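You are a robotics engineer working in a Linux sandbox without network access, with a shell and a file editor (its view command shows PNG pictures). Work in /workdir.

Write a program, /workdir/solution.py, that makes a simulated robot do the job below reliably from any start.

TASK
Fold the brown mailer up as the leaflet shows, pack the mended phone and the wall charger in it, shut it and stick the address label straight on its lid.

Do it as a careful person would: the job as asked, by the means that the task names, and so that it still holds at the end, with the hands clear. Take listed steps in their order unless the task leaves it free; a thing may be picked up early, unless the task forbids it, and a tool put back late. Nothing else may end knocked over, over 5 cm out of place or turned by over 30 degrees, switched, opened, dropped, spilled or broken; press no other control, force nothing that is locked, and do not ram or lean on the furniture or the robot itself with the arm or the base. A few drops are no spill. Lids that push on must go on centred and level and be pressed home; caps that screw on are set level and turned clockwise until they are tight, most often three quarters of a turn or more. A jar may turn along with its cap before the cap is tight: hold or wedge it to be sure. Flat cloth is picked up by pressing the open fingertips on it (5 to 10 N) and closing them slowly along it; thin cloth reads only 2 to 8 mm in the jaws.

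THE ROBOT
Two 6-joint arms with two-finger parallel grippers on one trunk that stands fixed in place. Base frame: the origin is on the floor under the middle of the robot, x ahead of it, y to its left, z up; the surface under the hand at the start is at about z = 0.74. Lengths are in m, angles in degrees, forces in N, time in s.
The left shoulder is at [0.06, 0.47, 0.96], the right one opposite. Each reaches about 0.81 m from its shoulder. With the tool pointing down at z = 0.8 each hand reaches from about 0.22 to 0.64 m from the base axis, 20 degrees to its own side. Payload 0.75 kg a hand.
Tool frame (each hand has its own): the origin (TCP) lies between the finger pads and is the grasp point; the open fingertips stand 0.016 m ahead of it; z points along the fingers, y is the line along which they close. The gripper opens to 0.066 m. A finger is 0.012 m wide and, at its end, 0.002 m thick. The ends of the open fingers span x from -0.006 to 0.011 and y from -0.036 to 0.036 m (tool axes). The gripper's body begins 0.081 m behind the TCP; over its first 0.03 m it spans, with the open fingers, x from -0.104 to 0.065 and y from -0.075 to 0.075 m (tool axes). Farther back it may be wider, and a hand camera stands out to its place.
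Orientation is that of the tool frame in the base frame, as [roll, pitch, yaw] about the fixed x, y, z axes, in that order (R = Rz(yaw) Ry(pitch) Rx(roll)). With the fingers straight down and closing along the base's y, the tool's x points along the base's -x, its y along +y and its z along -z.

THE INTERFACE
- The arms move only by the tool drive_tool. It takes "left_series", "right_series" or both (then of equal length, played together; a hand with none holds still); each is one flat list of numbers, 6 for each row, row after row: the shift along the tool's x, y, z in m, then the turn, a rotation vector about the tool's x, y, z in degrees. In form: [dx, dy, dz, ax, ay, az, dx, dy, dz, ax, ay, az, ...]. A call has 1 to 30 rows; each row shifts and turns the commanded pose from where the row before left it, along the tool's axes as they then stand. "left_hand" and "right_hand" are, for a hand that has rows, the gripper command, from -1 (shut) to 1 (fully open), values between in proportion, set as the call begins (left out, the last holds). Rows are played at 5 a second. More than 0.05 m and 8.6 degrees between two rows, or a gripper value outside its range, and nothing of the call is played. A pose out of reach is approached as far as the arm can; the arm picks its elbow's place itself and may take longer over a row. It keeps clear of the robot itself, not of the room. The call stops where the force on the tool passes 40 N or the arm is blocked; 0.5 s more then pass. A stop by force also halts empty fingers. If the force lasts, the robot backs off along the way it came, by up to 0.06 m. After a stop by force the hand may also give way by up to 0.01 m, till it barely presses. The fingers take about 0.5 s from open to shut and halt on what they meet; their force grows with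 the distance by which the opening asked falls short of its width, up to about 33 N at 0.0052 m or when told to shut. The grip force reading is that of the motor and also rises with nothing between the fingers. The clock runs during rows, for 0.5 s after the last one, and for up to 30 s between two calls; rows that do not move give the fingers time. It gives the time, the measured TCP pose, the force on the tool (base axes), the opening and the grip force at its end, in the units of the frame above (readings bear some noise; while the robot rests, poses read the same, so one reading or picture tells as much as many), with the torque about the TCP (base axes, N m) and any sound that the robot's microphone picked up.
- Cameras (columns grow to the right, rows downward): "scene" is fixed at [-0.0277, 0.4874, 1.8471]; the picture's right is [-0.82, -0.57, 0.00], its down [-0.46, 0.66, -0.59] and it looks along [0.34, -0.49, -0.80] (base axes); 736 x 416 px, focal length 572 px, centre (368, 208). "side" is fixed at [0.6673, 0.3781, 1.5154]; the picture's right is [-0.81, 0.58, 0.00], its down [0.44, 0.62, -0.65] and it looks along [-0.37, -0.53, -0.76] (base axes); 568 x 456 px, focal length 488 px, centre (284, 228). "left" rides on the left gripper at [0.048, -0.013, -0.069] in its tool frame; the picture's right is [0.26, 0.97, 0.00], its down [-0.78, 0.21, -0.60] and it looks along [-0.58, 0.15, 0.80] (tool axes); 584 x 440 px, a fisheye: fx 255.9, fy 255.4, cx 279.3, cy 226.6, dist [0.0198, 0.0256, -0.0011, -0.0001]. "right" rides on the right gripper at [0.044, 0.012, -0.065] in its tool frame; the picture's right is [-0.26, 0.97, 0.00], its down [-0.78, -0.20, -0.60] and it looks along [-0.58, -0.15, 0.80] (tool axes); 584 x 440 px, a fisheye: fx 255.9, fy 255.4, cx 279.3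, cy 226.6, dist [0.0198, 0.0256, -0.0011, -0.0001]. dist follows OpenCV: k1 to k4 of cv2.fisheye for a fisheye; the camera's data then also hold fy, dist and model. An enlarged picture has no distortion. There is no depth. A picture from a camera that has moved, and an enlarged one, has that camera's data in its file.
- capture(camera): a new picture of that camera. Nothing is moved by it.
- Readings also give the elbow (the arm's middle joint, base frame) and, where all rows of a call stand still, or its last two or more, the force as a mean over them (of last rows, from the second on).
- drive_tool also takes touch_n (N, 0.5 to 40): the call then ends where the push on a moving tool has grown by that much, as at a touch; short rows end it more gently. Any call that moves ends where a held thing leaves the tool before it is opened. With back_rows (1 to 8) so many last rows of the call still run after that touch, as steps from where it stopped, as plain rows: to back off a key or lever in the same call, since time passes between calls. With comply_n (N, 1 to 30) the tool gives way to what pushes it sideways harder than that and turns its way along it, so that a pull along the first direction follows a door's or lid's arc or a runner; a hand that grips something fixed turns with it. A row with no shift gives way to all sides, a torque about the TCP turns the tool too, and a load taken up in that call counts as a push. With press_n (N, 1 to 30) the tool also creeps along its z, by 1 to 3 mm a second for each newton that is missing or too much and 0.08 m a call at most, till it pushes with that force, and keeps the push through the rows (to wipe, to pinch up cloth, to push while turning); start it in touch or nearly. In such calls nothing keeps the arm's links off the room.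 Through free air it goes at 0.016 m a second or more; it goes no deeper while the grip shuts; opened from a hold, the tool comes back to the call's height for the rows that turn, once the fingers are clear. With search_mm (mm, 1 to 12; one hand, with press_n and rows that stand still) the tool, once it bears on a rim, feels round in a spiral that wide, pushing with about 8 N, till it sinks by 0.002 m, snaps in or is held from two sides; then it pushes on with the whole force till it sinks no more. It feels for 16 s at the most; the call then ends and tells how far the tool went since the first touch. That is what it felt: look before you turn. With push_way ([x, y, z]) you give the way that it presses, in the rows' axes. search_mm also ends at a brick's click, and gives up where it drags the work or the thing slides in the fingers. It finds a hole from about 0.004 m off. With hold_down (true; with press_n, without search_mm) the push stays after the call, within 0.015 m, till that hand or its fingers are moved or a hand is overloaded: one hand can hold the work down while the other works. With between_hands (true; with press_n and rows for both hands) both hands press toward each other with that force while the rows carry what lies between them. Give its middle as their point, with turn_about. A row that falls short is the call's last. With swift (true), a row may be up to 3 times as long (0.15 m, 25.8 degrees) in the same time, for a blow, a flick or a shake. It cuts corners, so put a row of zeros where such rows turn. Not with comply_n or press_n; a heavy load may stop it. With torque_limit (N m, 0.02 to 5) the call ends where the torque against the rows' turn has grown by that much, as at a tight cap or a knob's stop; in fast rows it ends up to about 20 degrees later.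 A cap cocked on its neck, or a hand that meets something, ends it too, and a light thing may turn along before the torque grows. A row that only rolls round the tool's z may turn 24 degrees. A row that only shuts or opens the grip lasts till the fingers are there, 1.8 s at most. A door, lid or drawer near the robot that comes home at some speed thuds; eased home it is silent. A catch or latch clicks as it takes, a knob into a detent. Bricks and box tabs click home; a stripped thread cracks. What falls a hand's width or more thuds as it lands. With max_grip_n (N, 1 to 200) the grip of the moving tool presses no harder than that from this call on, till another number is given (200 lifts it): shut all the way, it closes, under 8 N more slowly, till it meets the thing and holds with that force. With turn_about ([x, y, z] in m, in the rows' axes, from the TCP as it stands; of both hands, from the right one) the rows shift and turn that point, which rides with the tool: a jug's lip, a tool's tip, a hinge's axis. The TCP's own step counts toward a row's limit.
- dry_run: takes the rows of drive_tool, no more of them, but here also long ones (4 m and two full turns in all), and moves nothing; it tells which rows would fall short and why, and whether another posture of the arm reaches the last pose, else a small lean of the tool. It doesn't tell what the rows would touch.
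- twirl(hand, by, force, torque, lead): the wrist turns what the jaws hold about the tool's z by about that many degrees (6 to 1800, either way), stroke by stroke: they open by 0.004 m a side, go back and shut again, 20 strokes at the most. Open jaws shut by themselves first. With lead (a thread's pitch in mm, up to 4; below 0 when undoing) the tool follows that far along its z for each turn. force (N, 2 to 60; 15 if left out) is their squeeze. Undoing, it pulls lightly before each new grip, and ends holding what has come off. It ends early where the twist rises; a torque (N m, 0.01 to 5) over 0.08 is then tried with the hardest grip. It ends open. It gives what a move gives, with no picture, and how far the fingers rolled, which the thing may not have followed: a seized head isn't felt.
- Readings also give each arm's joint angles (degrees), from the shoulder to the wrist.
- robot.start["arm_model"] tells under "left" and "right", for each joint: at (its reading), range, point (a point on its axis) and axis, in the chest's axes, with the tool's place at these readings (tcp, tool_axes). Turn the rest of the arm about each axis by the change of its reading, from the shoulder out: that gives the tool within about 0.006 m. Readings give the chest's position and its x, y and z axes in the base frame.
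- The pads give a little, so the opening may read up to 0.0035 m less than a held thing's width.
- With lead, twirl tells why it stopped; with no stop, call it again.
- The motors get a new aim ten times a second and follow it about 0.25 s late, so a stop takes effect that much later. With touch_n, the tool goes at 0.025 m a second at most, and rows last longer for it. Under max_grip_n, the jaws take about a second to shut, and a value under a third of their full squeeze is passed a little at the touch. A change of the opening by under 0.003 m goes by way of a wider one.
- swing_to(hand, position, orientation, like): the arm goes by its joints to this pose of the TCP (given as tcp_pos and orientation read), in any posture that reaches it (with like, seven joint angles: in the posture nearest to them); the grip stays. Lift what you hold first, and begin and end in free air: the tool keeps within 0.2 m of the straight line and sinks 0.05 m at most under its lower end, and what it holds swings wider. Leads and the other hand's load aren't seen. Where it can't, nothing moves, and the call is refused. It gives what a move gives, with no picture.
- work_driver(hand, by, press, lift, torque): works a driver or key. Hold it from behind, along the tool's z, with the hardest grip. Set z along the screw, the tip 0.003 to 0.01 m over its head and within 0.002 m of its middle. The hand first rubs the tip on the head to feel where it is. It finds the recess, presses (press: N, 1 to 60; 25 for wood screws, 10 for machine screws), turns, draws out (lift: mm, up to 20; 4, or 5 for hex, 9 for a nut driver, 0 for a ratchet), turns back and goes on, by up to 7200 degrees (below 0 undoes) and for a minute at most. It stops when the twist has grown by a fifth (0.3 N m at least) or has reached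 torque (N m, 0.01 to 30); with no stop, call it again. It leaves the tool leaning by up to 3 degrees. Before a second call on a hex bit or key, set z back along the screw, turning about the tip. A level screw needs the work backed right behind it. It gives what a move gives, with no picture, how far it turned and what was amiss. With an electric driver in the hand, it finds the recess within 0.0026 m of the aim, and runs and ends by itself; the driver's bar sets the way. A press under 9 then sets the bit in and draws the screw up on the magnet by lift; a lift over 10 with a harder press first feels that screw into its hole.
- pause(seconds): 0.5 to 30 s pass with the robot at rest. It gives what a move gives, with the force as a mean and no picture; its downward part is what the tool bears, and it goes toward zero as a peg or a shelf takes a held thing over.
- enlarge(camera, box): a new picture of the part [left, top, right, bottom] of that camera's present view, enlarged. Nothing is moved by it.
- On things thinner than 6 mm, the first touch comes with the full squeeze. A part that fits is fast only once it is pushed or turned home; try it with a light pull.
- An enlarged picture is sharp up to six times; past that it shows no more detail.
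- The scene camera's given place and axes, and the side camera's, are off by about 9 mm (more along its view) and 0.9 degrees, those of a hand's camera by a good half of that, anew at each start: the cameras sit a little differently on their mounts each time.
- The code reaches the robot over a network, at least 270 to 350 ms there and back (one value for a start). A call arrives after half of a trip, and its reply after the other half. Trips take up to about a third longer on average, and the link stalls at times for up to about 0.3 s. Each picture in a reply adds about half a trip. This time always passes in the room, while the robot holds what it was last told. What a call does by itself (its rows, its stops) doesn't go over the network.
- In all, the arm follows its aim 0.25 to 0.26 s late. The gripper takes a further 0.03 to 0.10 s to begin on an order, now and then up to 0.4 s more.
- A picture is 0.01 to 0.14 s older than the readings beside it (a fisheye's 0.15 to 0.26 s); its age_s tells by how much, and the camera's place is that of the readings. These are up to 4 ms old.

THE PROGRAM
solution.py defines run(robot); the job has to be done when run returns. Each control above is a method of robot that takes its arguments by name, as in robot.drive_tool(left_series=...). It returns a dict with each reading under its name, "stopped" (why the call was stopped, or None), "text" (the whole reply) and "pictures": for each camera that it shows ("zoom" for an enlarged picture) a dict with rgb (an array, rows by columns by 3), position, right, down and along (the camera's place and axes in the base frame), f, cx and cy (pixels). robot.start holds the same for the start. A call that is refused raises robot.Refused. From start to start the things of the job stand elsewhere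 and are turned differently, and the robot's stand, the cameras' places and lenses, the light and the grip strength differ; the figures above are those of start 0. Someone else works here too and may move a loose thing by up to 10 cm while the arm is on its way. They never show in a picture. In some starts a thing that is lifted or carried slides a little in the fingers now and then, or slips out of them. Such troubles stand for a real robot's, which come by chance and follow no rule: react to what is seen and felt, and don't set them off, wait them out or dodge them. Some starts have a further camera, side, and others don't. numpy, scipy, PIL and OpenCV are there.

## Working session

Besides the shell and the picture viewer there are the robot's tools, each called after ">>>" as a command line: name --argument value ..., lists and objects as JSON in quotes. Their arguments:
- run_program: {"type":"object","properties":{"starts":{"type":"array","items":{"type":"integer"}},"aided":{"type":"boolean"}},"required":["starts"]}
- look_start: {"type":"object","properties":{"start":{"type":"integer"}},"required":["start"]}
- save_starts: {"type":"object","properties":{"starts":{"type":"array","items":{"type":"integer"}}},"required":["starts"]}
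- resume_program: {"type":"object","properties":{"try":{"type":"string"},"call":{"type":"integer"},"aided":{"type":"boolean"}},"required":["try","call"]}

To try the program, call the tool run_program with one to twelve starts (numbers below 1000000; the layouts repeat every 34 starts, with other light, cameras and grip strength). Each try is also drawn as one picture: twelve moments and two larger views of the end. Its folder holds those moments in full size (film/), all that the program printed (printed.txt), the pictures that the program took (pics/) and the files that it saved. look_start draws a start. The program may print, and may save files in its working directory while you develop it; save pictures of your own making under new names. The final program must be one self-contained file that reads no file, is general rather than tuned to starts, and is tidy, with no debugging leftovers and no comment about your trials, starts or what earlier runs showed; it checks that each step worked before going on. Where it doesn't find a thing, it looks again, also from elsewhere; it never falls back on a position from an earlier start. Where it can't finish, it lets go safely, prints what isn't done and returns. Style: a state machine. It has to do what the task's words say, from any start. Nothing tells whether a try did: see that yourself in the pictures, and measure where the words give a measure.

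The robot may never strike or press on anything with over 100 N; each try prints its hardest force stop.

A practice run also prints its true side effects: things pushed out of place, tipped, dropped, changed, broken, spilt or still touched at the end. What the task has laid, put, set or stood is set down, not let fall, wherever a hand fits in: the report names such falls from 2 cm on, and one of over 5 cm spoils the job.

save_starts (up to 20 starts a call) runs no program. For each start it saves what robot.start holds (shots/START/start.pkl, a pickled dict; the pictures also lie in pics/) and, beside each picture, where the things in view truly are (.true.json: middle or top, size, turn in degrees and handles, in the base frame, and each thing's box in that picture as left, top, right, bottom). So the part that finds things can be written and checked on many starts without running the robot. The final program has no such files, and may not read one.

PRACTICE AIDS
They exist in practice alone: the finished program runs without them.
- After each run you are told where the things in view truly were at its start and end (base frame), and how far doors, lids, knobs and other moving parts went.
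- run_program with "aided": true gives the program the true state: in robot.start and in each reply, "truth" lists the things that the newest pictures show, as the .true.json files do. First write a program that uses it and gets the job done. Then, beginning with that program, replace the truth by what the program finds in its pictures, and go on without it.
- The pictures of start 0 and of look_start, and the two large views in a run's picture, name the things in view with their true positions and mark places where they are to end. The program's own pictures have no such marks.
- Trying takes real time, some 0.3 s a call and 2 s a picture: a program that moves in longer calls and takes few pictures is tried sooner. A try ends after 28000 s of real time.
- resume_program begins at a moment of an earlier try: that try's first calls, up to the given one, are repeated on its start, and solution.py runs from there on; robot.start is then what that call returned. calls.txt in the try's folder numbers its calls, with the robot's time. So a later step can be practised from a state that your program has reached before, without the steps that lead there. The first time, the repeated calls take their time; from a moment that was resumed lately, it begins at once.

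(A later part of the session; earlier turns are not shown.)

```bash
cd /workdir; cat src/eyes.py src/track.py src/sight.py
```

```text
# ---------------------------------------------------------------- pictures

def camera_pose(data):
    return pose(data['position'], squared_up(np.column_stack([data['right'], data['down'], data['along']])))


class Picture:
    """A picture, the pose of its camera, and where in it card, bare table and the robot are."""

    def __init__(self, data, T, balls):
        self.T, self.balls = T, balls
        self.f, self.centre = np.array([data['f'], data.get('fy', data['f'])]), np.array([data['cx'], data['cy']]) - 0.5
        self.dist = np.array(data['dist']) if data.get('model') == 'fisheye' else None
        self.rgb = cv2.GaussianBlur(data['rgb'].astype(np.float32), (0, 0), 0.8)
        red, blue = self.rgb[..., 0], self.rgb[..., 2]
        self.warmth = (red - blue) / (red + blue + 20)
        bluish = (self.warmth < -0.2) & (blue > 55)
        self.table = np.float32(bluish & (blue > 0.55 * np.median(blue[bluish] if bluish.any() else 0)))
        self.kind = np.float32((self.warmth > 0.13) & (red > 40)) - bluish
        self.mask_robot()
        self.layers, self.small = np.dstack([red, blue - red, self.warmth, self.clear]), (self.kind * self.clear)[::2, ::2]

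    def mask_robot(self):
        self.clear = np.ones(self.rgb.shape[:2], np.float32)
        C = apply(inv(self.T), self.balls[:, :3])
        far = np.linalg.norm(C, axis=1)
        shown = (C[:, 2] > 0.3 * far) & (far > 2.5 * self.balls[:, 3])
        size = self.balls[:, 3] * self.f[0] / (far if self.dist is not None else np.maximum(C[:, 2], 0.01))
        for px, r in zip(self.pixels(self.balls[shown, :3]), size[shown]):
            cv2.circle(self.clear, (int(px[0]), int(px[1])), int(r) + 1, 0, -1)
        if self.dist is not None:
            rows, columns = np.indices(self.clear.shape)
            self.clear[np.hypot(columns - self.centre[0], rows - self.centre[1]) > 1.06 * self.f[0]] = 0

    def pixels(self, X):
        C = (X - self.T[:3, 3]) @ self.T[:3, :3]
        if self.dist is None:
            return C[..., :2] / np.maximum(C[..., 2:], 1e-3) * self.f + self.centre
        r = np.linalg.norm(C[..., :2], axis=-1, keepdims=True) + 1e-9
        angle = np.minimum(np.arctan2(r, C[..., 2:]), 1.6)
        return C[..., :2] / r * angle * np.polyval([*self.dist[::-1], 1], angle ** 2) * self.f + self.centre

    def read(self, image, px):
        """An image's values at these pixels; zero outside it."""
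        flat = np.float32(px).reshape(-1, 2)
        padded = np.vstack([flat, np.zeros((1000 - len(flat) % 1000, 2), np.float32)]).reshape(-1, 1000, 2)
        values = cv2.remap(image, padded, None, cv2.INTER_LINEAR)
        return values.reshape(-1, *image.shape[2:])[:len(flat)].reshape(px.shape[:-1] + image.shape[2:])

    def at(self, image, X):
        px = self.pixels(X)
        return (self.read(image, px).T * self.read(self.clear, px).T).T


def from_above(pictures, images, height):
    """The images of all pictures as a map of the plane at this height, and how many show each place."""
    X = grid(MAP_X, MAP_Y, [TABLE + height])
    total = sum(p.at(image, X) for p, image in zip(pictures, images))
    count = sum(p.at(p.clear, X) for p in pictures)
    return (np.float32(v).reshape(len(MAP_X), len(MAP_Y)) for v in (total / np.maximum(count, 1), count))


def best_match(layers, yaws):
    """Where on the maps their templates (points with weights) fit best: the score and the pose."""
    best = (-np.inf, None)
    for yaw in yaws:
        score = 0
        for chart, points, weights in layers:
            cells = np.round(points[:, :2] @ rot([0, 0, np.radians(yaw)])[:2, :2].T / CELL).astype(int)
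            half = np.abs(cells).max()
            kernel = np.zeros((2 * half + 1,) * 2, np.float32)
            np.add.at(kernel, tuple((cells + half).T), weights)
            score = score + cv2.filter2D(chart, -1, kernel, borderType=cv2.BORDER_CONSTANT)
        i, j = np.unravel_index(score.argmax(), score.shape)
        if score[i, j] > best[0]:
            best = (score[i, j], on_table(MAP_X[i], MAP_Y[j], yaw))
    return best


def find_blank(pictures):
    """Roughly where the flat blank lies: card within its outline, table round it."""
    chart, _ = from_above(pictures, [p.kind for p in pictures], CARD)
    card = card_points(np.eye(4), {})
    ring = (RIM + 0.016 * RIM_OUT)[RIM_CREASE == 0]
    ring = ring[~np.any([inside(p.outline, ring) for p in PANELS.values()], axis=0)]
    layers = [(chart, card, 0.5 / len(card)), (chart, ring, -0.5 / len(ring))]
    yaw = where(best_match(layers, range(-180, 180, 6))[1])[2]
    return best_match(layers, yaw + np.arange(-4, 5))


def relief(pictures, box, things):
    """The table's outline, and the heights of what stands on it: space through which table or blank shows is empty."""
    panels = [apply(box, np.insert(along_outline(p.outline, 0.002)[0], 2, CARD, 1)) for p in PANELS.values()]
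    masks = []
    for p in pictures:
        blank = np.zeros(p.clear.shape, np.uint8)
        for outline in panels:
            cv2.fillPoly(blank, [np.int32(p.pixels(outline).clip(-999, 2000))], 1)
        masks.append(np.maximum(p.table, cv2.dilate(blank, np.ones((5, 5))) * (p.warmth > -0.3) * (p.rgb[..., 0] > 45)))
    cells, shape = grid(MAP_X, MAP_Y, [TABLE]), (len(MAP_X), len(MAP_Y))
    parts = ndimage.label(ndimage.binary_opening((sum(p.at(p.table, cells) for p in pictures) > 1.5).reshape(shape), iterations=3))[0]
    main = np.bincount(parts[parts > 0]) > 0.15 * np.bincount(parts[parts > 0]).max()
    table = cv2.fillPoly(np.zeros(shape, np.uint8), [cv2.convexHull(np.int32(np.argwhere(main[parts])[:, ::-1]))], 1) > 0
    loose = np.min([block_distance(T, SIZES[name], cells) for name, T in things.items()] + [np.ones(len(cells))], axis=0)
    heights, taken = np.zeros(len(cells)), np.flatnonzero(ndimage.binary_erosion(table, iterations=7).ravel() & (loose > 0.018))
    for z in np.r_[0.004, np.arange(0.01, 0.1, 0.01), np.arange(0.1, 0.33, 0.025)]:
        taken = taken[sum(p.at(mask, cells[taken] + z * UP) for p, mask in zip(pictures, masks)) < 1.5]
        heights[taken] = z + 0.004
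    return table, ndimage.grey_opening(heights.reshape(shape), 2)


Edges = namedtuple('Edges', 'X normal target panel strength')


def match_edges(picture, box, folds, reach):
    """The mailer's edges in view: points, their normals in the picture, where the picture has them, panels, and how plainly.

    An edge is where lit card ends, where the blue table begins, or where lit card begins beyond a shaded panel."""
    X, out, along, panels, outline = edges_in_view(folds, apply(inv(box), picture.T[:3, 3]))
    px, outward, ahead, rim = picture.pixels(apply(box, np.array([X, X + 1e-4 * out, X + 1e-4 * along, outline])))
    normal = (ahead - px)[:, ::-1] * [1, -1]
    normal *= (np.sign(np.sum(normal * (outward - px), 1)) / (np.linalg.norm(normal, axis=1) + 1e-12))[:, None]
    shown = picture.read(picture.clear, px) > 0.99
    X, px, rim, normal, panels = X[shown], px[shown], rim[shown], normal[shown], panels[shown]
    steps = np.arange(-reach - 5, reach + 6)
    face, beyond = (np.moveaxis(picture.read(picture.layers, p[:, None] + steps[:, None] * normal[:, None]), 2, 0) for p in (px, rim))
    at = lambda values, k: values[:, 5 + k:2 * reach + 6 + k]
    red, _, warmth, clear = face
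    drop = (at(red, -1) - at(red, 1)) / (np.maximum(at(red, -2), at(red, 2)) + 25)
    lit = lambda k: np.clip(np.minimum(at(warmth, 3 * k), at(warmth, 5 * k)) / 0.08 - 1, 0, 1) * (at(red, 3 * k) > 45)
    _, cool, warmth_beyond, _ = beyond
    rise = (at(cool, 1) - at(cool, -1)) / (np.abs(at(cool, 3)) + 60)
    slopes = np.array([drop, rise, -drop])
    score = np.minimum(slopes, 0.2) * (slopes > 0.05) * [
        lit(-1), 0.9 * (at(warmth_beyond, 3) < -0.22) * (at(warmth_beyond, -3) > -0.17), 0.7 * lit(1) * (at(warmth, -3) > -0.17)]
    score *= (slopes >= np.roll(slopes, 1, 2)) & (slopes >= np.roll(slopes, -1, 2)) & (np.minimum(at(clear, -5), at(clear, 5)) > 0.99)
    score[..., [0, -1]] = 0
    n = np.arange(len(X))
    kind, k = np.divmod(np.hstack(score * np.exp(-0.5 * (steps[5:-5] / reach) ** 2)).argmax(1), 2 * reach + 1)
    a, b, c = (slopes[kind, n, (k + i).clip(0, 2 * reach)] for i in (-1, 0, 1))
    shift = k - reach + 0.5 * (a - c) / np.minimum(a - 2 * b + c, -1e-6)
    return Edges(apply(box, X), normal, px + shift.clip(-reach, reach)[:, None] * normal, panels, score[kind, n, k] / 0.2)


def edge_errors(picture, X, normal, target):
    """How many pixels each point is from its edge, and how that changes as the point moves."""
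    px = picture.pixels(X)
    slope = np.column_stack([np.sum((picture.pixels(X + 1e-5 * e) - px) * normal, 1) / 1e-5 for e in np.eye(3)])
    return np.sum((px - target) * normal, 1), slope


def turn_to_blank(picture, box):
    """Turn a picture's camera, coarsely, to where the blank's outline has card inside and table outside."""
    X, out, *_ = edges_in_view({}, apply(inv(box), picture.T[:3, 3]))
    width = 0.03 * np.linalg.norm(apply(box, X) - picture.T[:3, 3], axis=1)[:, None]
    sides = apply(box, np.array([X - width * out, X + width * out])[:, ::4])
    kind, start = cv2.GaussianBlur(picture.kind * picture.clear, (0, 0), 3), picture.T

    def score(turn):
        picture.T = start @ pose(R=rot(turn))
        inner, outer = picture.read(kind, picture.pixels(sides))
        return np.minimum(inner, -outer).clip(0).sum()
    span = np.arange(-9, 9.1, 1.5)
    score(max(np.radians(grid(span, span, [-5, 0, 5])), key=score))


def fit_to_blank(picture, box, reaches):
    """Move a picture's camera till the blank's edges fit. Gives the fit's weight matrix and how many points fit."""
    start, prior = picture.T, np.diag(np.repeat([0.02, 0.1], 3) ** -2.)
    for reach in reaches:
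        edges = match_edges(picture, box, {}, reach)
        X, normal, target = (values[edges.strength > 0] for values in edges[:3])
        for k in range(5):
            error, slope = edge_errors(picture, X, normal, target)
            slope = slope @ picture.T[:3, :3]
            J = -np.hstack([slope, np.cross(apply(inv(picture.T), X), slope)])
            weight = (1 + (error / max(0.5, reach / (3 + 1.5 * k))) ** 2) ** -2 / max(1, reach / 4) ** 2
            H = J.T @ (J * weight[:, None]) + prior
            picture.T = picture.T @ nudge(-np.linalg.solve(H, J.T @ (weight * error) + prior @ deviation(start, picture.T)))
    return H, np.sum(np.abs(error) < 1)

# ---------------------------------------------------------------- following the mailer

RIMS = [np.flatnonzero((RIM_PANEL == k) & (np.arange(len(RIM)) >= 0))[:len(along_outline(p.outline, 0.005)[0])] for k, p in enumerate(PANELS.values())]
RANGES = {'front': (0, 112), 'back': (0, 100), 'lid': (-70, 96), 'tuck': (-10, 120), 'outer': (0, 96), 'top': (0, 96),
          'inner': (0, 112), 'ear': (-45, 120), 'wing': (-10, 120)}


class Fit:
    """A guess at the mailer's place and folds and at the cameras' poses, held against pictures.

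    x: the place (m, m, degrees) and the angles; doubt: how far x and the cameras may be from where they begin."""

    def __init__(self, pictures, x, doubt):
        self.pictures, self.start, self.doubt = pictures, np.r_[x, np.zeros(6 * len(pictures))], doubt
        self.x = self.start.copy()

    def but(self, **changes):
        other = copy.copy(self)
        other.x, other.start = self.x.copy(), self.start.copy()
        for name, value in changes.items():
            k = slice(3) if name == 'place' else 3 + NAMES.index(name)
            other.x[k] = other.start[k] = value
        return other

    @property
    def box(self):
        return on_table(*self.x[:3])

    @property
    def folds(self):
        return dict(zip(NAMES, self.x[3:].tolist()))

    def views(self):
        """Each picture with its camera where this guess has it, and its pixels per millimetre at the mailer."""
        for p, d in zip(self.pictures, self.x[3 + len(NAMES):].reshape(-1, 6)):
            view = copy.copy(p)
            view.T = p.T @ nudge(d)
            yield view, p.f[0] / 1000 / max(0.13, np.linalg.norm(p.T[:3, 3] - self.box[:3, 3]))

    def refine(self, *reaches):
        """Move the guess till its edges lie on those of the pictures, sought within these millimetres."""
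        for reach in reaches:
            box, folds, rows, errors, scales, weights = self.box, self.folds, [], [], [], []
            frames = box @ np.array(list(panel_poses(folds).values()))
            hinges = np.array([(apply(T, p.pivot), T[:3, :3] @ p.axis) for T, p in zip(frames, PANELS.values())])
            hinges[0] = apply(box, [0, 0.0515, 0]), -box[:3, 0]
            for i, (view, scale) in enumerate(self.views()):
                pixels = int(np.clip(reach * scale, 3, 20))
                edges = match_edges(view, box, folds, pixels)
                X, normal, target, panel, strength = (values[edges.strength > 0] for values in edges)
                error, slope = edge_errors(view, X, normal, target)
                turns = np.radians(np.cross(X, slope) @ hinges[:, 1].T - slope @ np.cross(hinges[:, 1], hinges[:, 0]).T)
                J = np.zeros((len(X), len(self.x)))
                J[:, :2], J[:, 2] = slope[:, :2], np.radians(np.cross(X - box[:3, 3], slope)[:, 2])
                J[:, 3], J[:, 4:3 + len(NAMES)] = turns[:, 0], turns[:, 1:] * CARRIES[panel]
                slope = slope @ view.T[:3, :3]
                J[:, 3 + len(NAMES) + 6 * i:][:, :6] = -np.hstack([slope, np.cross(apply(inv(view.T), X), slope)])
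                rows.append(J), errors.append(error), scales.append(np.full(len(X), pixels)), weights.append(strength)
            J, error, scale, weight, step = np.vstack(rows), *map(np.concatenate, (errors, scales, weights)), np.zeros(len(self.x))
            for k in range(5):
                w = weight * (1 + ((error + J @ step) / np.maximum(1, scale / (1.5 + k))) ** 2) ** -2 / np.maximum(2, scale / 1.5) ** 2
                self.H = J.T @ (J * w[:, None]) + np.diag(self.doubt ** -2.)
                step = -np.linalg.solve(self.H, J.T @ (w * error) + (self.x - self.start) / self.doubt ** 2)
            self.x = self.x + step
        return self

    def evidence(self, reach=1.5):
        """For each panel: edge points in view, those found, and its area on bare table; and the area of card covered in all."""
        box, folds = self.box, self.folds
        frames = box @ np.array(list(panel_poses(folds).values()))
        rims = np.einsum('nij,nj->ni', frames[RIM_PANEL, :3, :3], RIM + CARD / 2 * UP) + frames[RIM_PANEL, :3, 3]
        shown, found, bare, covered = np.zeros((4, len(NAMES)))
        for view, scale in self.views():
            edges = match_edges(view, box, folds, int(np.clip(reach * scale + 1, 3, 20)))
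            shown += np.bincount(edges.panel, None, len(NAMES))
            found += np.bincount(edges.panel, np.minimum(1.5 * edges.strength, 1), len(NAMES))
            drawn, px = np.zeros(view.small.shape, np.uint8), np.int32(view.pixels(rims).clip(-999, 2000) * 4)
            for k in np.argsort(-np.linalg.norm(np.array([rims[r].mean(0) for r in RIMS]) - view.T[:3, 3], axis=1)):
                cv2.fillPoly(drawn, [px[RIMS[k]]], int(k) + 1, shift=3)
            on = drawn > 0
            bare += np.bincount(drawn[on] - 1, view.small[on] < -0.5, len(NAMES)) * 4 / scale ** 2
            covered += np.bincount(drawn[on] - 1, view.small[on] > 0.5, len(NAMES)) * 4 / scale ** 2
        return shown, found, bare, covered

    def score(self, reach=1.5):
        shown, found, bare, covered = (values.sum() for values in self.evidence(reach))
        return found - 0.4 * shown + (0.5 * covered - bare) / 40

    def scanned(self, crease):
        """The best guess over all angles of one crease."""
        low, high = RANGES[crease.split()[-1]]
        step = 6 if crease in ('back', 'lid') else 9
        guesses = [self.but(**{crease: a}) for a in np.arange(low, high, step)]
        if crease == 'back':
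            guesses = [g.but(floor=0) for g in guesses] + [self.but(back=a, floor=a) for a in (16, 22, 28, 34, 40)]
        scores = np.array([g.score(3) for g in guesses])
        peaks = np.flatnonzero(scores == ndimage.maximum_filter1d(scores, 3))
        rivals = [guesses[k].refine(6, 3, 2) for k in peaks[np.argsort(-scores[peaks])[:2]]]
        k = 3 + NAMES.index(crease)
        return max([self] + rivals, key=lambda g: g.score() - 6 * min(1, abs(g.x[k] - self.x[k]) / 15))

    def searched(self):
        """The guess moved to where, within a wide range, the pictures leave room for this shape."""
        X = card_points(np.eye(4), self.folds)
        levels = np.round(X[:, 2] / 0.025)
        layers = []
        for level in np.unique(levels):
            chart, count = from_above(self.pictures, [np.minimum(p.kind, 0.3) for p in self.pictures], level * 0.025)
            near = np.hypot(*np.meshgrid(MAP_X - self.x[0], MAP_Y - self.x[1], indexing='ij')) < 0.45
            layers.append((chart * count * near, X[levels == level], 1))
        yaw = where(best_match(layers, self.x[2] + np.arange(-60, 61, 6))[1])[2]
        return self.but(place=where(best_match(layers, yaw + np.arange(-4, 5, 2))[1]))


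def doubts(folds, creases):
    """How far each angle may be from what it is thought to be: flat card and locked sides stay as they are."""
    locked = [f'{s} {part}' for s in SIDES if folds[f'{s} outer'] > 85 for part in ('outer', 'top', 'inner', 'front ear', 'back ear')]
    return [10 if name in creases else 1 if name in locked or abs(folds[name]) < 4 else 6 for name in NAMES]


def track(pictures, box, folds, creases, near):
    """The fit of the mailer to the pictures; the named creases may have any angle, and the picture of the near hand counts most."""
    cameras = [np.repeat([0.0006, 0.002], 3) * (1 if near is None else 0.5 if p.name == near else 2) for p in pictures]
    fit = Fit(pictures, np.r_[where(box), [folds[name] for name in NAMES]], np.r_[0.01, 0.01, 4, doubts(folds, creases), np.ravel(cameras)])
    fit = fit.but().refine(10, 7, 4, 3, 2)
    for crease in creases:
        fit = fit.scanned(crease)
    return fit.refine(2)

# ---------------------------------------------------------------- seeing

# Hand poses from which a hand's camera looks at the blank: tip (mm), lean, spin.
VIEWS = (((260, 60, 190), (0, -15), -90), ((150, 10, 150), (45, 0), -90), ((110, 130, 160), (30, -30), -90),
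         ((0, 70, 150), (40, -15), -140), ((70, 90, 150), (20, 5), 180), ((130, 60, 210), (5, -20), 185),
         ((120, 30, 150), (10, 10), -90), ((40, 30, 160), (20, -25), -20), ((110, 50, 150), (10, -5), 35),
         ((60, 40, 220), (25, -10), -60))
# How far off joints, arm base, hand camera and fixed camera may be.
ARM_DOUBT = np.r_[np.radians([1.5, 1, 1, 3, 2, 4]), [0.003] * 3, np.radians([0.4] * 3), [0.005] * 3, np.radians([0.5] * 3)]
CAMERA_DOUBT = np.r_[0.008, 0.008, 0.015, np.radians([0.9] * 3)]


class Sight(Bench):
    """Finds the true places of cameras, hands and things."""

    def __init__(self, robot):
        super().__init__(robot)
        self.cameras = robot.start['pictures']
        self.fixed = [name for name in self.cameras if name not in SIDES]
        self.nominal = {name: camera_pose(data) for name, data in self.cameras.items()}
        for side, arm in self.arm.items():
            self.nominal[side] = inv(arm.measured @ TIP) @ self.nominal[side]
        self.mount, self.trusted = dict(self.nominal), []

    def eye(self, name, q=None):
        return self.arm[name].true(q) @ self.mount[name] if name in SIDES else self.mount[name]

    def picture(self, name, data):
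        q = self.arm[name].q if name in SIDES else None
        picture = Picture(data, self.eye(name, q), np.vstack([STAND_BALLS] + [arm.balls() for arm in self.arm.values()]))
        picture.name, picture.q = name, q
        return picture

    def capture(self, name):
        return self.picture(name, self.robot.capture(camera=name)['pictures'][name])

    def close_up(self, name, X):
        """A fixed camera's enlarged picture of these points."""
        whole = self.picture(name, self.cameras[name])
        px, size = whole.pixels(X), np.array(whole.clear.shape[::-1])
        half = size / 2 * np.clip(((np.ptp(px, axis=0) + 30) / size).max(), 0.25, 0.9)
        middle = np.clip((px.min(0) + px.max(0)) / 2, half, size - half)
        box = np.r_[middle - half, middle + half].astype(int).tolist()
        return self.picture(name, self.robot.enlarge(camera=name, box=box)['pictures']['zoom'])

    def share_in_view(self, name, X):
        picture = self.picture(name, self.cameras[name])
        return picture.at(picture.clear, X).mean()

    def tour(self):
        """Pictures of the blank and its surroundings from all cameras, with the hands high above the table."""
        frame = on_table(np.clip(self.box[0, 3], 0.29, 0.33), np.clip(self.box[1, 3], -0.12, 0.08), -90)
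        card, pictures, best = card_points(self.box, {}), [], dict.fromkeys(self.fixed, -1)
        self.park(*SIDES)
        for side in SIDES:
            for T in [frame @ hand(side, *view) for view in VIEWS] + [self.parking(side)]:
                if self.arm[side].ease(T[None])[0] > 3:
                    self.travel(side, T, OPEN)
                    pictures.append(self.capture(side))
                for name in self.fixed:
                    share = self.share_in_view(name, card)
                    if share > best[name] + 0.2:
                        best[name] = share
                        pictures += [self.capture(name), self.close_up(name, card)]
        return pictures

    def adjust(self, x):
        """Take these corrections for the blank, the arms and the cameras."""
        self.box = on_table(*x[:3])
        for (side, arm), d in zip(self.arm.items(), x[3:39].reshape(2, 18) * ARM_DOUBT):
            shoulder = pose(arm.chain.points[1])
            arm.offset, arm.base = d[:6], shoulder @ nudge(d[6:12]) @ inv(shoulder)
            self.mount[side] = self.nominal[side] @ nudge(d[12:])
        for name, d in zip(self.fixed, x[39:].reshape(-1, 6) * CAMERA_DOUBT):
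            self.mount[name] = self.nominal[name] @ nudge(d)

    def calibrate(self, pictures):
        """Find the corrections under which all pictures show the blank in one place. Gives how many of a hand's do, at least."""
        x = np.r_[where(self.box), np.zeros(36 + 6 * len(self.fixed))]
        self.adjust(x)
        for p in pictures:
            turn_to_blank(p, self.box)
        for reaches in ((14, 10, 7, 5, 3, 3), (7, 5, 3, 3), (4, 3, 3)):
            fits = []
            for p in pictures:
                H, count = fit_to_blank(p, self.box, reaches)
                doubt = 4 * np.linalg.inv(H) + np.diag(np.repeat([0.0003, 0.001], 3) ** 2)
                if count > 40:
                    fits.append((p, inv(self.box) @ p.T, np.linalg.inv(np.linalg.cholesky(doubt))))

            def misfits(x):
                self.adjust(x)
                return np.array([W @ deviation(self.box @ T, self.eye(p.name, p.q)) for p, T, W in fits]).reshape(-1, 6)

            def residuals(x):
                r = misfits(x)
                return np.r_[(r / (1 + np.sum(r * r, 1, keepdims=True) / 25) ** 0.4).ravel(), x[3:]]
            x = least_squares(residuals, x, x_scale=np.r_[0.003, 0.003, 0.5, np.ones(len(x) - 3)], max_nfev=25).x
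            agree = np.linalg.norm(misfits(x), axis=1) < 8
            for p in pictures:
                p.T = self.eye(p.name, p.q)
        sound = Counter(fit[0].name for ok, fit in zip(agree, fits) if ok)
        self.trusted = [name for name in self.fixed if sound[name]]
        return min(sound[side] for side in SIDES)

    def pictures_of(self, X, hands=SIDES):
        """Pictures from these hands' cameras, and from the fixed ones that have the points in view."""
        return [self.capture(side) for side in hands] + [self.close_up(c, X) for c in self.trusted if self.share_in_view(c, X) > 0.25]
```

```bash
cd /workdir; cat src/job.py | head -290
```

```text
# ---------------------------------------------------------------- the job

ROLLING = ((82, 82, 12, 45, 1), (73, 72, 5, 45, 2), (69, 62, 0, 45, 4), (69, 59, 0, 45, 4.5), (48, 60, 0, 49, 1.5),
           (47, 50, 0, 48, 1), (52, 38, 0, 42, 1), (58, 26, 0, 34, 1), (59, 11, 0, 32, 0))   # u, z, lean, opening, force
ROLLED = ('outer', 'top', 'inner', 'front ear', 'back ear')
TILTING = ((-35, 16, 0), (-20, 16, 3), (-5, 16, 15), (8, 17, 28), (16, 20, 36), (24, 23, 36))
TUCKING = ((28, 68, 26, 38), (35, 82, 33, 36), (42, 96, 40, 35), (49, 108, 46, 34), (57, 116, 50, 34), (66, 114, 51, 32),
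           (74, 108, 49, 24), (80, 102, 47, 15))


class Job(Planner):
    """The states. Each looks, does what is left of its step, checks it and names the next state."""

    def __init__(self, robot):
        super().__init__(robot)
        self.packed, self.failures = [], Counter()

    def survey(self):
        """Find the blank, look at it from all round to learn the true places of hands and cameras, and map the table."""
        for side, arm in self.arm.items():
            self.swing(side, arm.q)
        score, box = find_blank([self.capture(name) for name in self.cameras])
        self.box = box if score > 0.35 else on_table(0.3, 0, -90)
        pictures = self.tour()
        self.keep('tour', pictures)  #dev
        score, self.box = find_blank(pictures)
        if score < 0.3 or self.calibrate(pictures) < 5:
            raise Trouble('the flat mailer is not found')
        pictures = [p for p in pictures if p.name in SIDES or p.name in self.trusted]
        things = self.find_all(pictures)
        self.room = Room(*relief(pictures, self.box, things), things)
        return 'clear_table'

    def clear_table(self):
        """Set aside goods that lie close to the blank or where the open lid will be."""
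        self.clear_away(np.vstack([card_points(self.box, self.folds), grid(np.arange(0.3, 0.58, 0.012), np.arange(-0.12, 0.2, 0.012), [TABLE])]))
        return 'crease_front'

    def expect(self, least, *creases):
        """Look at these creases; they have to be folded at least so far."""
        self.look(*creases)
        for crease in creases:
            if self.folds[crease] < least:
                raise Trouble(f'the {crease} stands at {self.folds[crease]:.0f} degrees')

    def crease_front(self):
        """Give the front wall a first bend, so that a finger can push it up."""
        self.look('front')
        if self.folds['front'] > 16:
            return 'stand_front'
        floor = lambda s: (s, on_card(s, 62, -5, (32, 0)), 0)
        turns = ((-2, 0, 98), (56, 0, 98), (26, 22, 98), (0, 22, 98), (0, 10, 146))
        side = self.make_room({s: [floor(OTHER[s])] + [(s, across_ear(s, a, rock=rock, u=u), OPEN) for a, rock, u in turns] for s in BOTH})
        self.park(side)
        self.press(10, floor(OTHER[side]))
        for lean in (-2, -1, -3, -2):
            self.lever(side, lean)
            self.look('front')
            if self.folds['front'] > 16:
                break
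        self.park(side)
        self.lift_off(OTHER[side])
        self.park(OTHER[side])
        self.expect(16, 'front')
        return 'stand_front'

    def lever(self, side, lean):
        """Grip a front ear by its edges, with one fingertip in the slit beside it, and turn it about the front crease."""
        arm, at = self.arm[side], lambda *args, **more: across_ear(side, *args, **more)
        self.travel(side, self.box @ at(lean, 18 + 59 * sind(self.folds['front'])), 0.062)
        self.work(side, [at(lean, 10)], step=0.006)
        self.settle(side)
        self.look(near=side)
        self.work(side, [at(lean, 4)])
        self.settle(side)
        self.work(side, [at(lean)], step=0.003)
        try:
            self.bear_down(14, side)
            self.st('landed', side)  #dev
            for squeeze in (20, 26):
                self.close(side, 0.042, squeeze, wait=6)
            self.st('squeezed', side)  #dev
            for angles, force in (((4, 10), 15), ((16, 22, 28), 15), ((34, 40, 46), 15), ((51, 56), 11), ((48, 40, 32, 26), 3)):
                if 0.0495 < arm.gap < 0.0545:
                    self.work(side, [at(a, 1, 53.5, arm.gap * 1000) for a in angles], (0, 0, -force), sliding=True)
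                    self.st('turned', side)  #dev
                    lean = angles[-1]
            self.folds['front'] = 22 * (lean == 26)
        finally:
            self.rock_out(side)

    def rock_out(self, side):
        """Open the fingers, rock the one that is wedged in the slit loose and draw it out at the slit's end."""
        arm = self.arm[side]
        T = inv(self.box) @ arm.T
        lean = np.degrees(np.arcsin(-T[1, 2]))
        v = -T[1, 3] * 1000 - arm.gap * 500 * cosd(lean)
        self.work(side, [across_ear(side, lean, 1.5, v, 58)], (0, 0, 0), 0.058, wait=1, sliding=True)
        self.work(side, [across_ear(side, lean, z, v, 58, rock) for z, rock in ((2, 8), (4, 22), (6, 0))], (0, 0, 2), sliding=True)
        self.work(side, [across_ear(side, lean, z, v, 58, rock, u) for z, rock, u in ((7, 15, 108), (8, 0, 125), (9, 10, 142))],
                  (2, 0, 1), step=0.008, sliding=True)
        self.st('rocked', side)  #dev
        self.work(side, [across_ear(side, lean, 35, v, 58, 10, 146)], (0, 0, 0), step=0.01, sliding=True)

    def crease_back(self):
        """With the back wall held flat, tip the floor up by the front wall."""
        wall = lambda s: (s, on_card(s, 45, 95, (28, 8)), 0)
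        needs = lambda s: [wall(OTHER[s])] + [(s, tipping(holding(s, 90), a), 0.036) for a in (0, 40, 76)]
        side = self.make_room({s: needs(s) for s in BOTH})
        other = OTHER[side]
        self.hold(side)
        self.make_room({side: needs(side)})
        grasp = self.grasp(side)[1]
        self.press(12, wall(other))
        self.work(side, [tipping(grasp, a) for a in range(4, 61, 8)], (0, 0, 0), step=0.016)
        for a in (66, 71, 76, 80):
            self.work(side, [tipping(grasp, a)], step=0.016)
            if self.grasp(side)[1][1, 3] > tipping(grasp, 65)[1, 3]:
                break
        self.st('tipped')  #dev
        self.work(side, [tipping(grasp, a) for a in (62, 52, 40)], step=0.016)
        self.relax(other)
        self.go({other: self.box @ hand(other, [120, 60, 110], (28, 0)), side: self.box @ tipping(grasp, 20)}, step=0.02)
        self.work(side, [tipping(grasp, a) for a in (10, 0)], step=0.016)
        self.folds['back'] = 30
        self.park(other)
        self.expect(21, 'back')
        self.let_go()
        return 'stand_front'

    def stand_front(self):
        """Push the front wall over, with the floor held down, so far that it stays upright."""
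        start = self.folds['front']
        if start < 14:
            return 'crease_front'
        if start > 72:
            return 'stand_back' if self.folds['back'] > 20 else 'crease_back'
        floor = lambda s: (s, on_card(s, 54, 30, (28, 0)), 0)
        side = self.make_room({s: [floor(OTHER[s]), (s, before_front(s, start, 12), 0), (s, on_front(s, 155), 0)] for s in BOTH})
        other = OTHER[side]
        self.let_go()
        self.park(side)
        self.press(16, floor(other))
        self.reach(side, raised(before_front(side, start, 12), 45), 0)
        self.work(side, [before_front(side, start, 12)], step=0.015)
        self.settle(side, within=0.002)
        for a in (a for a in (start + 1, 40, 60, 90, 120, 140, 150, 155) if a > start):
            push = self.box[:3, :3] @ (np.array([0, min(2.5 / sind(a) + 1.5, 8), 0]) if a < 70 else 2.5 * np.array([0, sind(a), cosd(a)]))
            poses = [before_front(side, x) if x < 65 else on_front(side, x) for x in np.linspace(start, a, 4)[1:]]
            self.go({side: [self.box @ T for T in poses]}, step=0.012, force={side: push, other: -16 * UP - push * [0.4, 0.4, 0]})
            if a<95: self.st('push',side)  #dev
            start = a
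        self.st('front')  #dev
        self.go({side: [self.box @ on_front(side, a) for a in np.linspace(155, 70, 8)]}, force={side: np.zeros(3), other: -16 * UP})
        self.work(side, [raised(on_front(side, 70), 40)])
        self.folds['front'] = 80
        self.lift_off(other)
        self.park(other, side)
        self.expect(72, 'front')
        return 'stand_front'

    def stand_back(self):
        """Push the lid over from behind, so far that the back wall stays upright."""
        start = min(self.folds['back'], 80) - 9
        wall = lambda s: (s, on_card(s, 160, 0, (25, 0), 180), 0.06)
        side = self.make_room({s: [wall(OTHER[s]), (s, backed(behind_back(s, start), 45), 0)]
                               + [(s, behind_back(s, a), 0) for a in (start, 60, 80, 95, 110, 125, 155)] for s in BOTH})
        self.let_go()
        self.press(15, wall(OTHER[side]))
        self.travel(side, self.box @ backed(behind_back(side, start), 45), 0)
        self.work(side, [behind_back(side, start)], step=0.015)
        push = lambda a, force: force * np.array([0, -sind(a), cosd(a)])
        for a, force in ((90, 0.5), (120, 1), (142, 2)):
            self.work(side, [behind_back(side, x) for x in np.linspace(start, a, 7)], push(a, force), step=0.025, wait=1)
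            start = a
        inward, force = 0, 1
        while force < 18:
            v, z = apply(inv(self.box), self.arm[side].T[:3, 3])[1:] - [0.0515, 0]
            a, inward = np.degrees(np.arctan2(z, v)) + 10, np.clip(inward + 600 * (np.hypot(v, z) - 0.051) * (force > 1), 0, 7)
            if a > 159.5:
                break
            force += np.clip((160 - a) / 3, 1, 2)
            self.work(side, [behind_back(side, a, inward)], push(a, force), step=0.008, wait=4, sliding=True)
            if force>10: self.st(f'F{force:.0f} a{a:.0f} in{inward:.0f}', side)  #dev
        self.work(side, [behind_back(side, 146)], (0, 0, 0))
        self.work(side, [behind_back(side, a) for a in np.linspace(140, 80, 10)] + [backed(behind_back(side, 80), 80)])
        self.folds['back'] = 90
        self.lift_off(OTHER[side])
        self.park(OTHER[side], side)
        self.look('front', 'left back ear', 'right back ear')
        self.expect(85 - 4 * self.failures['stand_back'], 'back')
        return 'fold_ears'

    def steady(self, side, needs, *grip):
        """Have the other hand hold the mailer down where this one has room for its needs."""
        self.hold(OTHER[side], *grip)
        self.make_room({side: needs})
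        self.bear_down(8, OTHER[side])
        self.follow()

    def fold_ears(self):
        """Push each ear in past square, so that it springs back to square."""
        for side in SIDES:
            for wall, v in WALLS.items():
                ear = f'{side} {wall} ear'
                if self.folds[ear] > 72:
                    continue
                start = self.folds[ear]
                near = on_ear(side, wall, start, 14)
                self.steady(side, [(side, T, 0) for T in (backed(near, 40), near)]
                            + [(side, on_ear(side, wall, a), 0) for a in (0, 30, 60, 90, 130, 165)])
                self.travel(side, self.box @ backed(near, 40), 0)
                self.work(side, [near], step=0.015)
                self.settle(side, within=0.002)
                self.sweep(side, lambda a: on_ear(side, wall, a), lambda a: (-sind(a), -v * cosd(a), 0),
                           [start - 10] + [a for a in (-5, 20, 50, 90, 130, 165) if a > start + 8], 1.4, 4)
                self.work(side, [on_ear(side, wall, a) for a in (135, 110, 95, 85)] + [backed(on_ear(side, wall, 85), 60)], (0, 0, 0), step=0.012)
                self.folds[ear] = 82
                self.expect(72, ear)
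            self.right_back(side)
        return 'fold_sides'

    def right_back(self, side):
        """Ease the back wall upright again, if it has been drawn back."""
        if self.folds['back'] < 85 and self.holder == OTHER[side]:
            near = on_back(side, self.folds['back'], 12)
            self.steady(side, [(side, T, 0) for T in (backed(near, 70), near, on_back(side, 96))])
            self.travel(side, self.box @ backed(near, 70), 0)
            self.work(side, [near], step=0.02)
            self.work(side, [on_back(side, 99)], (0, -1, 0), step=0.005)
            self.work(side, [on_back(side, 86, 6)], (0, 0, 0), step=0.004)
            self.work(side, [backed(on_back(side, 86, 12), 70)])
            self.folds['back'] = 88
            self.look('back')

    def fold_sides(self):
        """Raise each outer wall and roll its inner wall over the ears till the tab clicks into its slot."""
        for side in BOTH:
            chain = [f'{side} {part}' for part in ('outer', 'top', 'inner')]
            if self.folds[chain[0]] > 80:
                continue
            outer, top, inner = (self.folds[crease] for crease in chain)
            rolling = [(side, astride_side(side, *ROLLING[k][:4]), 0.049) for k in (0, -1)] + [(side, on_rim(side, 60), 0)]
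            if top + inner > 45:
                self.steady(side, rolling + [(side, on_roof(side, outer, top, inner, 15), 0.048), (side, on_rim(side, 80, 84, outer), 0)])
                self.crease_rim(side, outer)
                top = 50
                self.travel(side, self.box @ on_roof(side, outer, top, inner, 15), 0.048)
                self.settle(side, within=0.002, tries=2)
                self.work(side, [on_roof(side, a, top, inner, -3) for a in np.linspace(outer, 86, 5)], (-0.5, 0, -0.5), step=0.008, sliding=True)
                self.st('roof', side)  #dev
                self.roll_side(side, ROLLING[4:])
            else:
                first = [under_side(side, 235), under_side(side, 182)] if outer < 22 else [on_side(side, outer, 25)]
                self.steady(side, rolling + [(side, T, 0) for T in first + [on_side(side, 50), on_side(side, 92)]])
                self.travel(side, self.box @ first[0], 0)
                self.raise_side(side)
                self.roll_side(side, ROLLING)
            self.folds.update({f'{side} {part}': 90 for part in ROLLED}, back=86)
            self.park(side)
            self.expect(80, chain[0])
        return 'fold_wings'

    def crease_rim(self, side, outer):
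        """Draw a side that has sprung open upright by its corner, and press its rim flat."""
        self.travel(side, self.box @ on_rim(side, 80, 84, outer), 0)
        self.settle(side)
        for a in np.linspace(outer, 90, 4):
            self.work(side, [on_rim(side, 65, 84, a)], (-2.5 * cosd(a) - sind(a), 0, -2.5 * sind(a) + cosd(a)), step=0.005)
        self.st('drawn', side)  #dev
        self.work(side, [on_rim(side, 60, 81)], (0, 0, -9), step=0.003, wait=1)
        self.st('flat', side)  #dev
        self.work(side, [on_rim(side, z, 84, a) for z, a in ((64, 85), (68, 68), (85, 55))], (0, 0, 0), step=0.008)

    def raise_side(self, side):
        """Tilt the mailer so that a finger gets under the flat side, and sweep that up."""
        other = OTHER[side]
        home, start = self.arm[other].goal, self.folds[f'{side} outer']
        reach, most = (0.212, 12) if self.folds[f'{other} outer'] < 45 else (0.09, 15)
        edge = self.box @ pose([-SIGN[side] * reach, 0, 0])
        tilted = lambda a: edge @ pose(R=rot([0, -SIGN[side] * np.radians(a), 0])) @ inv(edge) @ home
        if start < 22:
            self.go({other: [tilted(a) for a in (4, 8, most)]}, force={other: np.zeros(3)})
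            self.work(side, [under_side(side, 182)], step=0.012)
            self.go({side: [self.box @ on_side(side, a) for a in (22, 30, 38)], other: [tilted(a) for a in (8, 4, 0)]}, step=0.012)
            self.bear_down(8, other)
            self.follow()
            start = 38
        self.st('lowered')  #dev
```

```bash
cd /workdir; cat src/job.py | tail -n +291
```

```text
        for a in (max(start, 65), 92):
            self.work(side, [on_side(side, x) for x in np.linspace(start, a, 4)], (-0.7 * sind(a), 0, 0.7 * cosd(a)), step=0.015)
            self.follow()
            start = a
        self.st('up')  #dev
        self.folds[f'{side} outer'] = 88
        self.look(near=side)
        self.work(side, [astride_side(side, 88, 100, 15, 0)])
        self.settle(side, within=0.002, tries=2)

    def roll_side(self, side, stages):
        """One finger keeps the outer wall up while the other turns the inner wall down and closes it against the ears."""
        at = lambda *args: astride_side(side, *args)
        gently = {'max_grip_n': 25, 'sliding': True}
        for u, z, lean, gap, force in stages:
            self.work(side, [at(u, z, lean, gap)], (0, 0, -force), gap / 1000, step=0.008, **gently)
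            if z in (62,59,50,11): self.st('roll',side)  #dev
        self.work(side, [at(90 - gap, z, 0, gap) for gap, z in ((26, 11), (20, 13), (14, 15), (9, 17))], (0, 0, 1), 0,
                  step=0.004, wait=3, **gently)
        self.st('closed', side)  #dev
        self.work(side, [at(81, 12, 0, 9)], (0, 0, -7), step=0.003, sliding=True)
        self.st('down', side)  #dev
        self.close(side, 0.0085, wait=3)
        self.st('eased', side)  #dev
        self.relax(side)
        self.close(side, 0.03)
        self.st('open', side)  #dev
        self.work(side, [at(69, 95, 0, 30)])
        self.folds.update({f'{side} {part}': a for part, a in zip(ROLLED, (90, 78, 102, 90, 90))})
        self.expect(80, f'{side} outer')
        self.work(side, [on_rim(side, 70)], gap=0, turn=8)
        self.settle(side)
        self.work(side, [on_rim(side, 61)], step=0.003)
        self.bear_down(9, side)
        self.st('rim', side)  #dev
        self.lift_off(side)

    def fold_wings(self):
        """Push each wing of the lid in past square."""
        for side, grip in (('left', (45, 25)), ('right', (20, 12))):
            wing = f'{side} wing'
            if self.folds[wing] > 84:
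                continue
            start = self.folds[wing]
            near = on_wing(side, start, 34)
            self.steady(side, [(side, T, 0) for T in (backed(near, 50), near, on_wing(side, 70), on_wing(side, 172))], *grip)
            self.travel(side, self.box @ backed(near, 50), 0)
            self.work(side, [near], step=0.015)
            self.settle(side, within=0.002)
            self.sweep(side, lambda a: on_wing(side, a), lambda a: (-sind(a), -cosd(a), 0),
                       [start] + [a for a in (20, 45, 70, 100, 130, 160, 172) if a > start], 1.6, 3.5)
            self.work(side, [on_wing(side, a) for a in (150, 130, 110, 95, 85)] + [backed(on_wing(side, 85), 60)], (0, 0, 0), step=0.012)
            self.folds[wing] = 94
            self.expect(84, wing)
        return 'fold_tuck'

    def fold_tuck(self):
        """Crease the tuck flap and lean the lid back, out of the way of the packing."""
        side = 'right'
        at = lambda lid, tuck: pinching_tuck(side, self.folds['back'], lid, tuck)
        self.look('lid', 'tuck')
        start = np.array([self.folds['lid'], self.folds['tuck']])
        self.steady(side, [(side, T, OPEN) for T in (backed(at(*start), 40), at(-46, 62), at(-92, 125))], 20, 12)
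        self.travel(side, self.box @ backed(at(*start), 40), OPEN)
        self.work(side, [at(*start)], step=0.015)
        self.settle(side, within=0.002)
        if self.close(side, 0, wait=4) < 0.0008:
            raise Trouble('the tuck flap is not between the fingers')
        there_and_back = [*np.linspace(start, (-92, 125), 9)[1:], (-72, 98), (-52, 72)]
        self.work(side, [at(*folds) for folds in there_and_back], step=0.015, sliding=True)
        self.close(side, 0.04)
        self.go({side: backed(self.arm[side].goal, 50)})
        self.folds.update(lid=-48, tuck=66)
        self.park(side)
        self.look('lid', 'tuck')
        if self.folds['lid'] > -35 or self.folds['tuck'] < 50:
            raise Trouble('the lid does not stay back')
        return 'pack'

    def pack(self):
        """Lay the phone on the floor of the box and the charger on the phone."""
        for name, floor in zip(GOODS, (CARD, CARD + SIZES['phone'][2])):
            if name in self.packed:
                continue
            self.look()
            self.find(name)
            grips = self.grips(name) or self.grips(name, mailer=False)
            if not grips:
                self.let_go()
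                self.fetch(name)
            (lean, frame), spot = next(iter(grips.items())), pose([0, 0.003, floor])
            ways = {k: [('right', spot @ turn @ gripping(lean, z), 0.056) for z in (6, 90)] for k, turn in enumerate(HALF_TURNS)}
            turn = self.make_room(ways, off=[frame @ gripping(lean, z) for z in (5, 50)])
            self.let_go()
            if lean not in self.grips(name):
                self.fetch(name)
            self.pick(name, lean)
            self.go({'right': raised(self.arm['right'].goal, 30)}, step=0.015)
            self.look()
            self.put(name, self.box @ spot @ HALF_TURNS[turn] @ gripping(lean, 6), 85 - floor * 1000)
            self.check_packed(name, self.box @ spot)
            self.packed.append(name)
        self.park('right')
        return 'shut'

    def shut(self):
        """Swing the lid over and steer the tuck flap in behind the front wall, while the other hand steadies the box."""
        side, other = 'right', 'left'
        self.look('lid', 'tuck')
        lid, stages = self.folds['lid'], list(TUCKING)
        if lid < 85:
            first = behind_lid(side, lid, 16, 0, 22) if lid < 20 else astride_lid(side, lid, self.folds['tuck'], 30, 38)[0]
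            poses = [backed(first, 60), first, behind_lid(side, *TILTING[-1]), astride_lid(side, *TUCKING[3])[0], on_lid(side, 91, -9)]
            self.make_room({side: [(other, steadying(other, 60), 0.06)] + [(side, T, OPEN) for T in poses]})
            self.let_go()
            self.press(8, (other, steadying(other, 61.5), 0.06))
            self.travel(side, self.box @ poses[0], OPEN)
            self.work(side, [first], step=0.015)
            self.settle(side, within=0.003)
            if lid < 20:
                self.work(side, [behind_lid(side, *p) for p in [(lid, 16, 0), *TILTING] if p[0] >= lid], (0, -0.7, 0), step=0.015)
            else:
                stages = [(max(lid, p[0]), *p[1:]) for p in TUCKING[1:]]
            forward = 0.3
            for stage in stages + stages[-1:] * 3:
                T, gap = astride_lid(side, *stage)
                self.work(side, [T], (0, -forward, -np.interp(stage[0], [28, 66], [0.7, 2.8])), gap, step=0.01, max_grip_n=12, sliding=True, wait=1)
                lag = self.grasp(side)[1][1, 3] - T[1, 3]
                forward = np.clip(forward + 70 * (lag - 0.002) * (stage[0] > 45), 0.3, 4)
                if stage[0] > 45: self.st(f'lid {stage[0]} F{forward:.1f}', side)  #dev
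                if stage == stages[-1] and lag < 0.005:
                    break
            if lag > 0.012:
                raise Trouble('the lid does not go down')
            self.work(side, [on_lid(side, 82)], gap=OPEN, sliding=True)
            self.work(side, [on_lid(side, 91)], (0, 0, -7), step=0.004, sliding=True, wait=1)
            self.work(side, [on_lid(side, 91, -9)], turn=4)
            self.work(side, [on_lid(side, 91, -9, 54)], gap=0.048, max_grip_n=5, wait=5, sliding=True)
            self.close(side, OPEN)
            self.lift_off(*SIDES)
            self.folds.update(lid=91, tuck=88, back=89, front=89)
            self.park(*BOTH)
            self.expect(85, 'lid')
        return 'stick_label'

    def stick_label(self):
        """Peel the label off its feeder, lay it on the lid from its far end on and press that end down."""
        self.look()
        frame = raised(self.find('label'), 75)
        taking = lambda grip: [('left', pinching_label(*grip, back, up), 0.024) for back, up in ((0, 0), (26, 0), (20, 60))]
        margins = {grip: self.hand_margin([frame], taking(grip), but=['label'])[0] for grip in LABEL_GRIPS}
        watching = on_label(85, 40, 55)
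        pressing = [('right', T, 0.034) for T in (watching, on_label(), dabbing(-30), dabbing(30))]
        grip = self.make_room({grip: pressing + [('left', laying(grip, *p), 0.008) for p in ((43, 30), (25,), (8,), (8, 0, 22))]
                               for grip, margin in margins.items() if margin >= min(0.004, max(margins.values()))})
        self.take_label(frame, grip)
        self.travel('right', self.box @ watching, 0)
        self.travel('left', self.box @ laying(grip, 43, 30))
        self.look()
        self.work('left', [laying(grip, 43, 10)], step=0.01)
        self.settle('left')
        fix = self.label_in_hand(grip)
        at = lambda *args: laying(grip, *args) @ fix
        self.work('left', [at(43, 8)], step=0.005, turn=3)
        self.settle('left')
        self.st('over')  #dev
        self.work('left', [at(a) for a in (43, 35, 27, 20, 14)] + [at(8, 0, -1)], step=0.005, sliding=True)
        self.borrowed = None
        self.work('right', [on_label(z=19), on_label(z=5)])
        self.work('right', [on_label(z=-1)], step=0.003)
        self.bear_down(5, 'right')
        self.close('left', 0.008)
        self.work('left', [at(8, 0, 20)], step=0.004, sliding=True)
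        self.work('left', [at(8, 50, 30)], sliding=True)
        self.park('left')
        self.lift_off('right')
        return 'press_label'

    def take_label(self, frame, grip):
        at = lambda back, up=0: frame @ pinching_label(*grip, back, up)
        self.travel('left', at(32, 35), 0.024)
        self.settle('left', within=0.002)
        before, frame = frame, raised(self.find('label', near='left'), 75)
        if np.divide(apart(before, frame), (0.015, 10)).max() > 1:
            raise Trouble('the label has been moved')
        self.go({'left': at(24)})
        self.settle('left')
        self.go({'left': at(0)}, step=0.008)
        self.settle('left')
        self.close('left', 0, wait=4)
        self.st('pinched', 'left')  #dev
        self.borrowed = 'left', at(0)
        self.arm['left'].load = label_in_fingers(grip), np.array([0.052, 0.074, 0.002])
        self.go({'left': [at(2, 8), at(6, 25)]}, step=0.005)
        self.go({'left': at(20, 70)}, step=0.01)

    def press_label(self):
        """Press the label on all over, from its far end to its near end."""
        self.look()
        self.travel('right', self.box @ dabbing(30, 20), 0.034)
        for v, gap in ((30, 0.034), (10, 0.034), (-10, 0.034), (-30, 0.034), (-30, 0), (-5, 0)):
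            self.work('right', [dabbing(v, 10)], (0, 0, 0), gap)
            self.work('right', [dabbing(v, 3), dabbing(v, -1)], step=0.004)
            self.bear_down(5, 'right')
            self.work('right', [dabbing(v, 10)], (0, 0, 0), step=0.006)
        self.park(*BOTH)
        self.expect(85, 'lid')
        self.check_label()
        return 'done'

    def recover(self):
        """Set down what is held, get both hands clear of the work and see how it stands."""
        self.holder = None
        self.relax(*SIDES)
        if self.borrowed:
            (side, T), self.borrowed = self.borrowed, None
            if self.arm[side].gap > 0.008 or side == 'left':
                self.travel(side, raised(T, 35))
                self.go({side: T}, step=0.008, sliding=True)
        for side, arm in self.arm.items():
            if arm.squeeze > 3 and arm.gap > 0.0008:
                self.close(side, min(OPEN, arm.gap + 0.02))
            if arm.T[2, 3] < TABLE + 0.14:
                self.back_off(side)
        if self.room:
            self.look(*CREASES)
        self.park(*SIDES)
        if self.room:
            self.look(*CREASES)


def run(robot):
    job, state = Job(robot), 'survey'
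    failures = job.failures
    while state != 'done':
        try:
            state, job.spoilt = getattr(job, state)(), []
        except Again:
            failures[state] += 1
        except (Trouble, robot.Refused) as trouble:
            print(f'{state}: {trouble}')
            failures[state] += 0.4 if isinstance(trouble, Slipped) else 1
            job.spoilt.append(where(job.box))
            try:
                job.recover()
            except (Trouble, robot.Refused) as more:
                print(f'getting clear: {more}')
        if failures[state] > 6 - 3.5 * (STOP != "done"):  #dev
            return  #dev
        if failures[state] > 6:
            print(f'The job is not done: it stops at the step {state}.')
            return
```

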